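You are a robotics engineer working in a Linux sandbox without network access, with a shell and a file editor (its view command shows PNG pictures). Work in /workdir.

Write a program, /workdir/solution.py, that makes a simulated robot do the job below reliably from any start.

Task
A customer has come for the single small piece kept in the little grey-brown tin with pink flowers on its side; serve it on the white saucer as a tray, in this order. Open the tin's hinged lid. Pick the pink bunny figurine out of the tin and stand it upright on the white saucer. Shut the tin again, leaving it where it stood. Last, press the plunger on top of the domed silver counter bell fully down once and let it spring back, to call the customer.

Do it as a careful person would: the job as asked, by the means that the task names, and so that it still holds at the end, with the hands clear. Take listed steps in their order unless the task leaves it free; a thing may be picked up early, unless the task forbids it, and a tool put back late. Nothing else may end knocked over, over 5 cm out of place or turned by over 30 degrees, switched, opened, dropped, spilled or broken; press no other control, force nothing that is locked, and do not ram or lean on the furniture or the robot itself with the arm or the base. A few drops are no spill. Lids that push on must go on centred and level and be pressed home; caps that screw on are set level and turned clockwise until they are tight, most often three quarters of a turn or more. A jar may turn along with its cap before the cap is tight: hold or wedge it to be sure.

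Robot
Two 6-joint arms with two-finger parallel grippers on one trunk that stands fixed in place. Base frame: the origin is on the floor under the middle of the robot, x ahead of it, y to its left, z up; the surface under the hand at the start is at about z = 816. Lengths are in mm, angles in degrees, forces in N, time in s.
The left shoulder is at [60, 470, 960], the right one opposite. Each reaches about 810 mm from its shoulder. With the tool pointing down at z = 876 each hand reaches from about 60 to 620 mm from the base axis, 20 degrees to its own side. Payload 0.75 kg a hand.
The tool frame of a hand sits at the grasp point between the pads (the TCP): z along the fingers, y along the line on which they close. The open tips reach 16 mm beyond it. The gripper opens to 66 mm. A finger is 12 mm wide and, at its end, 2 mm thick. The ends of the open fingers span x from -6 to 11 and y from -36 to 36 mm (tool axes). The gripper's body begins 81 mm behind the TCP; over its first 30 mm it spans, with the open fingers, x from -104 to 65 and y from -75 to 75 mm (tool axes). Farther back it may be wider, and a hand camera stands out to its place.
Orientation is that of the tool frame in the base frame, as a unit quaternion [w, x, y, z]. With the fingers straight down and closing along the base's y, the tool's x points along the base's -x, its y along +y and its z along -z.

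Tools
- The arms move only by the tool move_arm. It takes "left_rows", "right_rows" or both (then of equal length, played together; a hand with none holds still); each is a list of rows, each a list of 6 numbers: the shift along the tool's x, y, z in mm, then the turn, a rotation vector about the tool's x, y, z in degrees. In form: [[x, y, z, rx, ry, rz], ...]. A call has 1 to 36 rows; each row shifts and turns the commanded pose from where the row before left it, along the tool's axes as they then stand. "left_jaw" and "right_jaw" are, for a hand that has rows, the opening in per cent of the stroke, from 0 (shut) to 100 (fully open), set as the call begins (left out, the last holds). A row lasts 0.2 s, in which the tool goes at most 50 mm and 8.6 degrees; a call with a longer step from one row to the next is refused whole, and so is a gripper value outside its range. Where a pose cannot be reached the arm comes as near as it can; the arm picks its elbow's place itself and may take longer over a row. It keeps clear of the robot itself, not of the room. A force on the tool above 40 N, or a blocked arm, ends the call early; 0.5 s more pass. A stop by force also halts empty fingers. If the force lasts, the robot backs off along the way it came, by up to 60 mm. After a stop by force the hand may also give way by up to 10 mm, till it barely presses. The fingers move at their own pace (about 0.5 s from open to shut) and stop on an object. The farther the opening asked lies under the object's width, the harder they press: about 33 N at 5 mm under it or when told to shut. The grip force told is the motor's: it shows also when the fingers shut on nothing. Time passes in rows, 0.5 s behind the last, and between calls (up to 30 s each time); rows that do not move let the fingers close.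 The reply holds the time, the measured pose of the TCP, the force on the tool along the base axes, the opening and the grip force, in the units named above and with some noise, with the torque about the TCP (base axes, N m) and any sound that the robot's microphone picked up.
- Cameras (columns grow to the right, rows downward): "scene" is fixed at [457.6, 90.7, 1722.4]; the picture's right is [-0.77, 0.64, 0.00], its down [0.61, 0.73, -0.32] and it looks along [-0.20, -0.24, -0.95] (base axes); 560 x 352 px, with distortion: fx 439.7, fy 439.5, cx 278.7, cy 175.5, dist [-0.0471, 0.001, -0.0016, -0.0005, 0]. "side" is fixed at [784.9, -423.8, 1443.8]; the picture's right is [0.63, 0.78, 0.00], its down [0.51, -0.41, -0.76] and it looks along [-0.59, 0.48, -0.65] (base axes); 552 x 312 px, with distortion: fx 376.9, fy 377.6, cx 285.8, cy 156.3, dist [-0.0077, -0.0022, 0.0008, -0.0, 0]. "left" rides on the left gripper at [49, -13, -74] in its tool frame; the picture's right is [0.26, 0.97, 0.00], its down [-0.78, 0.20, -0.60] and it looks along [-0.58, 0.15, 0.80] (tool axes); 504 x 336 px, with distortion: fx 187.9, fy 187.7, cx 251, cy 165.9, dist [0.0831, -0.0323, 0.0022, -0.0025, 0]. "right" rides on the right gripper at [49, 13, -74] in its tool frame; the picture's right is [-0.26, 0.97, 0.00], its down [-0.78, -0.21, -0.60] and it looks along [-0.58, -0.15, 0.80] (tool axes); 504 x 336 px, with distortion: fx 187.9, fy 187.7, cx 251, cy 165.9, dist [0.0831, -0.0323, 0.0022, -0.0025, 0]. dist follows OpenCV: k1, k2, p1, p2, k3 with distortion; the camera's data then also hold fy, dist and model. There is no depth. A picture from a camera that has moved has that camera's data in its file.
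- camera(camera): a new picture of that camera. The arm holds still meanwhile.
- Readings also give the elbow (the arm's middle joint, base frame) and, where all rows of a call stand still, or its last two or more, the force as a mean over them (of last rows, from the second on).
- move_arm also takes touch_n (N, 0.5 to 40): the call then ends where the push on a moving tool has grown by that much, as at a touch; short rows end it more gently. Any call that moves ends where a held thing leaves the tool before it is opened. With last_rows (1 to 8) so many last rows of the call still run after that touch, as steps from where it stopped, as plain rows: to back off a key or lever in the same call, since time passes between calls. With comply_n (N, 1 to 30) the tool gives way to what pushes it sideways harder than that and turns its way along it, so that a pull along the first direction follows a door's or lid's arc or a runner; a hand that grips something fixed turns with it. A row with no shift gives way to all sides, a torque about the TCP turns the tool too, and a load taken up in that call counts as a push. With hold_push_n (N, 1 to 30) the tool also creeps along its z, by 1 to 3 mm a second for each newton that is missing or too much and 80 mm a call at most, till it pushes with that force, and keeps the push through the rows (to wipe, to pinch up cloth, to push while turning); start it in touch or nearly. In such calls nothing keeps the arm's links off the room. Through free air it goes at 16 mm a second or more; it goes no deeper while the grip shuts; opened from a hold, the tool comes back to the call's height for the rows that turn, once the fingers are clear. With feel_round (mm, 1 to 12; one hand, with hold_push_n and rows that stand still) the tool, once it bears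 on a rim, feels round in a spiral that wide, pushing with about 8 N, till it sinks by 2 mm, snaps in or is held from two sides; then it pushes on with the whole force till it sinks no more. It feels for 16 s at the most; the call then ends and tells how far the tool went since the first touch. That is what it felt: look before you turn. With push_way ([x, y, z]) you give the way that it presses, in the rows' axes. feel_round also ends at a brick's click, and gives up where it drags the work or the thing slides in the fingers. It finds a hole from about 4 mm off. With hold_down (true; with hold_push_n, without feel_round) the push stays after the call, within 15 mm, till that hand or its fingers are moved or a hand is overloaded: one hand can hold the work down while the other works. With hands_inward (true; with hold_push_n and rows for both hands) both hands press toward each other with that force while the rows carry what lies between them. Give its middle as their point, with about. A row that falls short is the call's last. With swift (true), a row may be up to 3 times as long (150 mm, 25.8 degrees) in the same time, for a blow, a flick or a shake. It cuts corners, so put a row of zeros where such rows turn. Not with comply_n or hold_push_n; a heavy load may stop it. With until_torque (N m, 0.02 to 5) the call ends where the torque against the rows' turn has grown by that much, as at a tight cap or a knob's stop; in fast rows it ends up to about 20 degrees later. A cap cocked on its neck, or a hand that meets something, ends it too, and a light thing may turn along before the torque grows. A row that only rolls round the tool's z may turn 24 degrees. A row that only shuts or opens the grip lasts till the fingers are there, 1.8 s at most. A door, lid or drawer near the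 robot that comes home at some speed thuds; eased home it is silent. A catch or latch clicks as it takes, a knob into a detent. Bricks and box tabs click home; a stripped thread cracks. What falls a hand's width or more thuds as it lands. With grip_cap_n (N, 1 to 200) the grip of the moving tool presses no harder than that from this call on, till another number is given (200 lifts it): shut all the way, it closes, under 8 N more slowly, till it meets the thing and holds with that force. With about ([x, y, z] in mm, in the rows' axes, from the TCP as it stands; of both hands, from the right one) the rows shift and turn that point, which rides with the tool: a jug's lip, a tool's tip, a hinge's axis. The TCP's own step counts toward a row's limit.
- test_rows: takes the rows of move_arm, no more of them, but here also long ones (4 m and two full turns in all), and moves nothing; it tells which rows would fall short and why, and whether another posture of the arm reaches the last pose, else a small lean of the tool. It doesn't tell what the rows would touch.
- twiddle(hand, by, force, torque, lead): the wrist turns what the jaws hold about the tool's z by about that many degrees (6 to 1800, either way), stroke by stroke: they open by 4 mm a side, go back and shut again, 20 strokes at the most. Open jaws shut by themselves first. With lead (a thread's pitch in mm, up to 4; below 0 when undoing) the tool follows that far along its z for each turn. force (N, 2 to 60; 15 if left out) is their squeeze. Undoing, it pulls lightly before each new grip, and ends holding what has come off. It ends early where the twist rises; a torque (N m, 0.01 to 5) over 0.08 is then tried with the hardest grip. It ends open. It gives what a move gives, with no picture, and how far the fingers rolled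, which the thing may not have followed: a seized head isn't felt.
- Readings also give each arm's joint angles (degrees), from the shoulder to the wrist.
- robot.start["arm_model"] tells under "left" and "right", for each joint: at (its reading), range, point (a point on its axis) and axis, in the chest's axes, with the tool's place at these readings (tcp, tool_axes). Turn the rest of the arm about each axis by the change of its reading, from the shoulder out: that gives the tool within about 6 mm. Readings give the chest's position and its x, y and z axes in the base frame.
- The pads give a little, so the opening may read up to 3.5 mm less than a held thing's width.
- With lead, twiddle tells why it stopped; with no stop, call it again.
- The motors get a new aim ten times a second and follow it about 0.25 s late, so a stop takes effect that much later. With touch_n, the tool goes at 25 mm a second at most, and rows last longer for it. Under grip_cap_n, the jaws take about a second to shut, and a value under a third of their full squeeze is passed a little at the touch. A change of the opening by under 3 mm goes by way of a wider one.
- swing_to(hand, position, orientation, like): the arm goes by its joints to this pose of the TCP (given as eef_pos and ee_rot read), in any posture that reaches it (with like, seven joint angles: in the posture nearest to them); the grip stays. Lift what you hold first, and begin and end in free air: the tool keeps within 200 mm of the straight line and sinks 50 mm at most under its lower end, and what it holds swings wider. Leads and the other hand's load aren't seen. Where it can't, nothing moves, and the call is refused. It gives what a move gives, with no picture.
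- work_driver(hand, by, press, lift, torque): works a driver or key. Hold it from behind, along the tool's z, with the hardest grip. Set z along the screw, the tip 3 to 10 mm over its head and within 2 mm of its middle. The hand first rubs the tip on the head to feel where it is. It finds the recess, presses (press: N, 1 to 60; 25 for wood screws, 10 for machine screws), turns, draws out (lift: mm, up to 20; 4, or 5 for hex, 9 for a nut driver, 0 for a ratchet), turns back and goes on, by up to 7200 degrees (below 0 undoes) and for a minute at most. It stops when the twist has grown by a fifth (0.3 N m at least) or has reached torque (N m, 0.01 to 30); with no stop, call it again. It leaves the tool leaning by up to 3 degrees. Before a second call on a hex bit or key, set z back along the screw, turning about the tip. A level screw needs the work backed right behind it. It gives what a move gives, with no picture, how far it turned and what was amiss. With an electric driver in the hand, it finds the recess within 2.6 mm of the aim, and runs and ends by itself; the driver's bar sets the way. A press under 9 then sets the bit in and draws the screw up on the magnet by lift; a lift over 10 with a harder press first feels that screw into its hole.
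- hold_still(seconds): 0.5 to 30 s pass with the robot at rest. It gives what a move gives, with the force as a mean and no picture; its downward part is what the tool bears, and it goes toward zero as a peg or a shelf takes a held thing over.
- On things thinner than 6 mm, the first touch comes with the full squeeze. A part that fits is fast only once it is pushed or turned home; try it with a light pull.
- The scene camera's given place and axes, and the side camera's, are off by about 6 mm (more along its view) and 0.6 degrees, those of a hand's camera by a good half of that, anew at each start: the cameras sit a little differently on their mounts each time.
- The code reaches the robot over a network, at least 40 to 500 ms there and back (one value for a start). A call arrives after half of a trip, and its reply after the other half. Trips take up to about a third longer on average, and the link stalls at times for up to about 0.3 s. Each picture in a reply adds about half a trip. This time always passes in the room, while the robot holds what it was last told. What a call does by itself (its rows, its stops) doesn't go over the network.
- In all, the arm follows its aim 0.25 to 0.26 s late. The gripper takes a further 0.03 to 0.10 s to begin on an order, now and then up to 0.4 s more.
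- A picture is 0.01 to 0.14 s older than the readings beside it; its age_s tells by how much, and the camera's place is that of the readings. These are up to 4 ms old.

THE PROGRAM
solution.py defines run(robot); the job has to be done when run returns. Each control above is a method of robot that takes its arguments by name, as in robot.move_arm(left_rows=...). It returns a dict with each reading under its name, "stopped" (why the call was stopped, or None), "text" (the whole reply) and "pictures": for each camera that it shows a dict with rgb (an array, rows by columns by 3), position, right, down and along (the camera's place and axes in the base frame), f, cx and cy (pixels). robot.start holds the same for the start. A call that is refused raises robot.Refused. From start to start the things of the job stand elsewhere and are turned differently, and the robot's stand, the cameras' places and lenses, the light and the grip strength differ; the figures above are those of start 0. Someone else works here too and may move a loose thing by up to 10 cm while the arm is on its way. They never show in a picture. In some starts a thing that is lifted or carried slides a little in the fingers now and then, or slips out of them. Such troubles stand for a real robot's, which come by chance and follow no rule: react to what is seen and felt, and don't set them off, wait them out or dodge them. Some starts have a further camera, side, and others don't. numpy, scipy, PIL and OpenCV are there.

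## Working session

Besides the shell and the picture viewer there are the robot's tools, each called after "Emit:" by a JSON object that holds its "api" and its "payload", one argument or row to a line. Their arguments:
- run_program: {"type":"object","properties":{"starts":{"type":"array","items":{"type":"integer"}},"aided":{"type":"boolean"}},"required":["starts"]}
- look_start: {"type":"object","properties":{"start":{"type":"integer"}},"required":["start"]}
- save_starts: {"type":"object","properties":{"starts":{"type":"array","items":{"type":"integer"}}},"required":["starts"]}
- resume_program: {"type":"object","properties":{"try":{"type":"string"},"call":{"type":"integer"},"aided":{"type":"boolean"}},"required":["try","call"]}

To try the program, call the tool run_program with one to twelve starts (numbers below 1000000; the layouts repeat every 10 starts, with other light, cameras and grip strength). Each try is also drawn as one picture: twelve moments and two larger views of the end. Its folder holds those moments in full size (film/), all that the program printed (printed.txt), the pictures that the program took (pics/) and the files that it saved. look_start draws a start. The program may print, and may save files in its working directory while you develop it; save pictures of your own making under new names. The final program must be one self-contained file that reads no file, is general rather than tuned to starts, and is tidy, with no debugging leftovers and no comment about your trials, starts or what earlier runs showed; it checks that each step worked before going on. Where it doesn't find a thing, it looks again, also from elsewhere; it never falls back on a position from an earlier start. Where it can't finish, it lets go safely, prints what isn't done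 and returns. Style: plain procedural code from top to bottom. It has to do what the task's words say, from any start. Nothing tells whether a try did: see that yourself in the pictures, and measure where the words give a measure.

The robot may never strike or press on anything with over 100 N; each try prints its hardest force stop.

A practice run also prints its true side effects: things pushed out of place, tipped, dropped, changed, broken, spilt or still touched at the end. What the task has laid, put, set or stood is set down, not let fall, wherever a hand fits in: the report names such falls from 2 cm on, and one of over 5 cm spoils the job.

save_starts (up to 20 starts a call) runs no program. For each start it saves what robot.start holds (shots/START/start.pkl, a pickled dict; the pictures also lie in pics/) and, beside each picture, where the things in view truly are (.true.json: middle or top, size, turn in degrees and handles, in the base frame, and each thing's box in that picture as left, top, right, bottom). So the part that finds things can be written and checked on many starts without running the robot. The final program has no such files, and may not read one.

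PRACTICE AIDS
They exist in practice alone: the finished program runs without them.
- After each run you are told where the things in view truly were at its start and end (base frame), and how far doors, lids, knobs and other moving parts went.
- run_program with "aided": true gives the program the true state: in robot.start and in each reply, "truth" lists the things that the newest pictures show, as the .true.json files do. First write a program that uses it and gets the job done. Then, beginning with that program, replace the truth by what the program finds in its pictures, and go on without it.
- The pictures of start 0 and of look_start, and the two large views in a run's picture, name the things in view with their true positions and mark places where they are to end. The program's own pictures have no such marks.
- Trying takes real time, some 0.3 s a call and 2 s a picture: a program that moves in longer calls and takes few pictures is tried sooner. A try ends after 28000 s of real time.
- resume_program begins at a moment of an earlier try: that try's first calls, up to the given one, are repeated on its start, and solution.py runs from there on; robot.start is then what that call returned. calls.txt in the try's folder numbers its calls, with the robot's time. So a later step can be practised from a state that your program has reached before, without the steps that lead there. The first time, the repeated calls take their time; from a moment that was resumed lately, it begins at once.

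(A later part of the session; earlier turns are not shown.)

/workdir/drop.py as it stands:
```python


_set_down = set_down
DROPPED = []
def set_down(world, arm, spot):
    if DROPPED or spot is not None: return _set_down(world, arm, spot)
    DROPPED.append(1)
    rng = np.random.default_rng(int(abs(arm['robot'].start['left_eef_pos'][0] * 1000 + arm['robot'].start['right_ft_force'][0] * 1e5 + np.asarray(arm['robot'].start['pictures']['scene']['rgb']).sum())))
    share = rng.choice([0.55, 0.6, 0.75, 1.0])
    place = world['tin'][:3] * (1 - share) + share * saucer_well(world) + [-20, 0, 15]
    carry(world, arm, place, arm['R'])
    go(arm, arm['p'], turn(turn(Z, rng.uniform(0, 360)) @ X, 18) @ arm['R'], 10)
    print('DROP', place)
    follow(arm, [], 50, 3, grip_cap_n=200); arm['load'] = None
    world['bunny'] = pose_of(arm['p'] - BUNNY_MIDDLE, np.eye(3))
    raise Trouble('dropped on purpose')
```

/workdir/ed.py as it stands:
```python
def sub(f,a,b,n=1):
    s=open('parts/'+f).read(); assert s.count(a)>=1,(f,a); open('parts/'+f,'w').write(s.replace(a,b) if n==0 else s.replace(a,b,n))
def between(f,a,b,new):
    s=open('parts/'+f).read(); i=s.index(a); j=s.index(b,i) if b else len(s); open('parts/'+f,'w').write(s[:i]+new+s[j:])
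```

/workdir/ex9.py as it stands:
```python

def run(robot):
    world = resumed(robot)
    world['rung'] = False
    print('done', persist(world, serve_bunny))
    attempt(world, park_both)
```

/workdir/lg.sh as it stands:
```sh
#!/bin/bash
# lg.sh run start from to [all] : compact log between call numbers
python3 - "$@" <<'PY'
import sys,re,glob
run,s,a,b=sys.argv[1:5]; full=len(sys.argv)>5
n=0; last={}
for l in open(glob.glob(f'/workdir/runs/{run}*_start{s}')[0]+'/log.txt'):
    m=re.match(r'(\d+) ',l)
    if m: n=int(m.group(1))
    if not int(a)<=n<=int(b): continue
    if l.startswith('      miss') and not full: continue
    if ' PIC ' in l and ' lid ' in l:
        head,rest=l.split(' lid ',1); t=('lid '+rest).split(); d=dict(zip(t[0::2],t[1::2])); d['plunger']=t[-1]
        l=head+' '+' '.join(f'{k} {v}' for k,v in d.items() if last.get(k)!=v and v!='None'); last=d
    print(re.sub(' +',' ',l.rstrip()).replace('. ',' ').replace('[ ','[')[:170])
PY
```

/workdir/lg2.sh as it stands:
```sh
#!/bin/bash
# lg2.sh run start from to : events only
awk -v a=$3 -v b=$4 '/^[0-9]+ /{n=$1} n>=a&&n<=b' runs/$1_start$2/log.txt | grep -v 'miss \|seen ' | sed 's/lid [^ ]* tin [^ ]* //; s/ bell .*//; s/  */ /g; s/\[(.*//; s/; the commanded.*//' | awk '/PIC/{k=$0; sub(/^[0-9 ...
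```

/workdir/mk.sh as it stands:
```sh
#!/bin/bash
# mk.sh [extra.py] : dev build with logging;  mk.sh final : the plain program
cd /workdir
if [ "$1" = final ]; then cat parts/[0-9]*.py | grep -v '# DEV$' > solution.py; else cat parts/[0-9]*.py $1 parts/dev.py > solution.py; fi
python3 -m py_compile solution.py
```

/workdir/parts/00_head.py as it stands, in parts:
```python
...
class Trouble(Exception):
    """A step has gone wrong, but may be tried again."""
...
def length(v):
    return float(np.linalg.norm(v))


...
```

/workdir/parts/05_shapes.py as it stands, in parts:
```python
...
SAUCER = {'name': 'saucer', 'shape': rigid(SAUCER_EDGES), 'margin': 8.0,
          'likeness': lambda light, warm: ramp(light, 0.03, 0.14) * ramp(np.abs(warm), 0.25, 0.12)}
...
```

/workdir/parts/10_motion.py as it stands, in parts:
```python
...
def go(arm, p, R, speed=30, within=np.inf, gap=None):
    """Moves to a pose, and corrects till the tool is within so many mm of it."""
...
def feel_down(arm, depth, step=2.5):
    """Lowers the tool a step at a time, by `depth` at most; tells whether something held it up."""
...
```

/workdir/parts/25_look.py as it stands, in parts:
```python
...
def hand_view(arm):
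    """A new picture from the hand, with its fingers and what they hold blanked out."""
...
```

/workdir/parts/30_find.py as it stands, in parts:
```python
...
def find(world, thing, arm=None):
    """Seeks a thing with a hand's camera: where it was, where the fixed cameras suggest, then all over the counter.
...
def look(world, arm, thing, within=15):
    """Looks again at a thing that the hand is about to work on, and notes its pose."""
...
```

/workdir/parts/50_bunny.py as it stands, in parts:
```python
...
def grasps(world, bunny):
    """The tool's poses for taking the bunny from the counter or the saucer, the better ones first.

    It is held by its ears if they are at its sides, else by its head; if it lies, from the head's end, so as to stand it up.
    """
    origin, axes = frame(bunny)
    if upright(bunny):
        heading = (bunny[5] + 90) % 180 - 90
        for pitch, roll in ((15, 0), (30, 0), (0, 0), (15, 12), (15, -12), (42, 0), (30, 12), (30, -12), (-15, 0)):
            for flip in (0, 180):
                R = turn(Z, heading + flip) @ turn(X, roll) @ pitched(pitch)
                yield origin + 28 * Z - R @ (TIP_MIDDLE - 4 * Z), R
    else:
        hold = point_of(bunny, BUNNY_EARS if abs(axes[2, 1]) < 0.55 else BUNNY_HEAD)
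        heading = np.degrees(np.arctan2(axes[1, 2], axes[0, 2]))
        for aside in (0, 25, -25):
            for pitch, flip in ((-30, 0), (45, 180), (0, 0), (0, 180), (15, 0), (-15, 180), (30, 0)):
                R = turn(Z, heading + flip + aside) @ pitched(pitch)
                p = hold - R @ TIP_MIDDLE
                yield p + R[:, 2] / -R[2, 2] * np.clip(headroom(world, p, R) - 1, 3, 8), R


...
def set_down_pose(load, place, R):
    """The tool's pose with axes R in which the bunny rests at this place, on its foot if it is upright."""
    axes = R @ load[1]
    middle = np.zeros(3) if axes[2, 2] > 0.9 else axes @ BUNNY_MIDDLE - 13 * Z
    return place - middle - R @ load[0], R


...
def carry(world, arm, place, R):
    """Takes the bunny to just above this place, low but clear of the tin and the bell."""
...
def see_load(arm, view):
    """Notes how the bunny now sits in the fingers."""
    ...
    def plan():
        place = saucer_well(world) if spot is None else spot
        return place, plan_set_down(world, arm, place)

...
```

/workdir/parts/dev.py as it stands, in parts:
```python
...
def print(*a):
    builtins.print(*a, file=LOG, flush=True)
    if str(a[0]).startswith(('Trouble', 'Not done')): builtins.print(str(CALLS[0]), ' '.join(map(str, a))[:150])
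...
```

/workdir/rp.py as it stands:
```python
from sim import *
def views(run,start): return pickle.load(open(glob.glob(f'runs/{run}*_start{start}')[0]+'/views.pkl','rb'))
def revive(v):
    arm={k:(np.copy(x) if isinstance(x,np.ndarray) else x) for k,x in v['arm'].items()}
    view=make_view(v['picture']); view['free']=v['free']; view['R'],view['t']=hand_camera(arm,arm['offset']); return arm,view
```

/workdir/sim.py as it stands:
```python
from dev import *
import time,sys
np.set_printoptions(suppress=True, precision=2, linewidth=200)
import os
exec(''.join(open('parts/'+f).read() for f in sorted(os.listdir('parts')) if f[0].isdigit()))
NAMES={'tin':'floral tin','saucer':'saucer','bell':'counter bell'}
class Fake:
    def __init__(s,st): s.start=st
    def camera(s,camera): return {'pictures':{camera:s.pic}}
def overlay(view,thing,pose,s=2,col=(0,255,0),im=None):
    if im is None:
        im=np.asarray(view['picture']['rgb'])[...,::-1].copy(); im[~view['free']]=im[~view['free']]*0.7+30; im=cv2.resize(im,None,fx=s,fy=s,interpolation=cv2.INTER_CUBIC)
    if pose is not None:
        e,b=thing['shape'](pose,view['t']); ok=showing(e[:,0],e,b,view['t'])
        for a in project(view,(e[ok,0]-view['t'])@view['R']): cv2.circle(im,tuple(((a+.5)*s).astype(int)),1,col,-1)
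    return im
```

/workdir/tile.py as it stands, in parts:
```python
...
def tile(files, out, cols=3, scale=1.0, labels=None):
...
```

Emit:
{"api": "resume_program", "payload": {
  "try": "030_start142",
  "call": 118,
  "aided": true
}}

```text
start 142: the program ran to its end; ended at 664 s after 84 calls; force stops 0; side effects: pink bunny is still touched; picture: runs/031_start142/film.png
truly, at the start (base frame, mm): floral tin lid middle [420.0, -50.0, 884.0], turned to -0.0 degrees (shut 0.0, open 100.0); saucer middle [337.0, -232.0, 826.0], turned 149.0 degrees; bell plunger middle [380.0, 120.0, 873.0], slid to -0.0 (shut 0.0, open 6.0); counter bell middle [380.0, 120.0, 839.0], turned -90.0 degrees; floral tin middle [419.0, -50.0, 846.0], turned -90.0 degrees; rubber price stamp middle [540.0, -190.0, 855.0], turned -90.0 degrees; pad of price tickets middle [555.0, -300.0, 821.0], turned -90.0 degrees; piggy bank middle [618.0, 104.0, 874.0], turned -70.0 degrees; ink pad middle [544.0, -445.0, 823.0], turned -90.0 degrees; tag drawer middle [397.0, 42.0, 706.0], slid to 0.0 (shut 0.0, open 340.0); dip dish middle [580.0, -70.0, 831.0], turned -90.0 degrees; ink pad lid middle [616.0, -445.0, 819.0], turned to 180.0 degrees (shut 0.0, open 180.0); ball of wrapping paper middle [680.0, -184.0, 830.0]; coin middle [672.0, -85.0, 817.0], turned 50.0 degrees; kitchen scale tare button middle [714.0, -385.0, 835.0], slid to -0.0 (shut 0.0, open 2.0); coin middle [685.0, -20.0, 817.0], turned -90.0 degrees
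truly, at the end (base frame, mm): floral tin lid middle [448.0, -53.0, 895.0], turned to 92.7 degrees (shut 0.0, open 100.0); pink bunny figurine middle [349.0, -236.0, 886.0], turned -52.0 degrees; saucer middle [337.0, -232.0, 826.0], turned 149.0 degrees; bell plunger middle [380.0, 120.0, 873.0], slid to -0.0 (shut 0.0, open 6.0); floral tin middle [420.0, -53.0, 846.0], turned -89.0 degrees; rubber price stamp middle [540.0, -190.0, 855.0], turned -90.0 degrees; pad of price tickets middle [555.0, -300.0, 821.0], turned -90.0 degrees; dip dish middle [580.0, -70.0, 831.0], turned -90.0 degrees; ink pad middle [544.0, -445.0, 823.0], turned -90.0 degrees; tag drawer middle [397.0, 42.0, 706.0], slid to 0.0 (shut 0.0, open 340.0); ball of wrapping paper middle [680.0, -184.0, 830.0]; ink pad lid middle [616.0, -445.0, 819.0], turned to 180.0 degrees (shut 0.0, open 180.0); counter bell middle [380.0, 120.0, 839.0], turned -90.0 degrees; coin middle [672.0, -85.0, 817.0], turned 50.0 degrees; cloth drawer middle [397.0, -562.0, 706.0], slid to 0.0 (shut 0.0, open 340.0); sponge middle [560.0, -570.0, 832.0]
truly, parts that move: floral tin lid turns from 0 (shut) to 100 (open) degrees: -0 at the start, -0 to 92.7 on the way, 92.7 at the end; bell plunger slides from 0 (shut) to 6 (open) mm: -0 at the start, -0 to -0 on the way, -0 at the end; tag drawer slides from 0 (shut) to 340 (open) mm: 0 at the start, 0 to 0 on the way, 0 at the end; ink pad lid turns from 0 (shut) to 180 (open) degrees: 180 at the start, 180 to 180 on the way, 180 at the end; kitchen scale tare button slides from 0 (shut) to 2 (open) mm: -0 at the start, -0 to -0 on the way, -0 at the end; cloth drawer slides from 0 (shut) to 340 (open) mm: 0 at the start, 0 to 0 on the way, 0 at the end
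26 Trouble: the saucer is not where it was.
34 Trouble: the saucer is not where it was.
42 Trouble: the saucer is not where it was.
50 Trouble: the saucer is not where it was.
58 Trouble: the saucer is not where it was.
66 Trouble: the saucer is not where it was.
74 Trouble: the saucer is not where it was.
82 Trouble: the saucer is not where it was.
```

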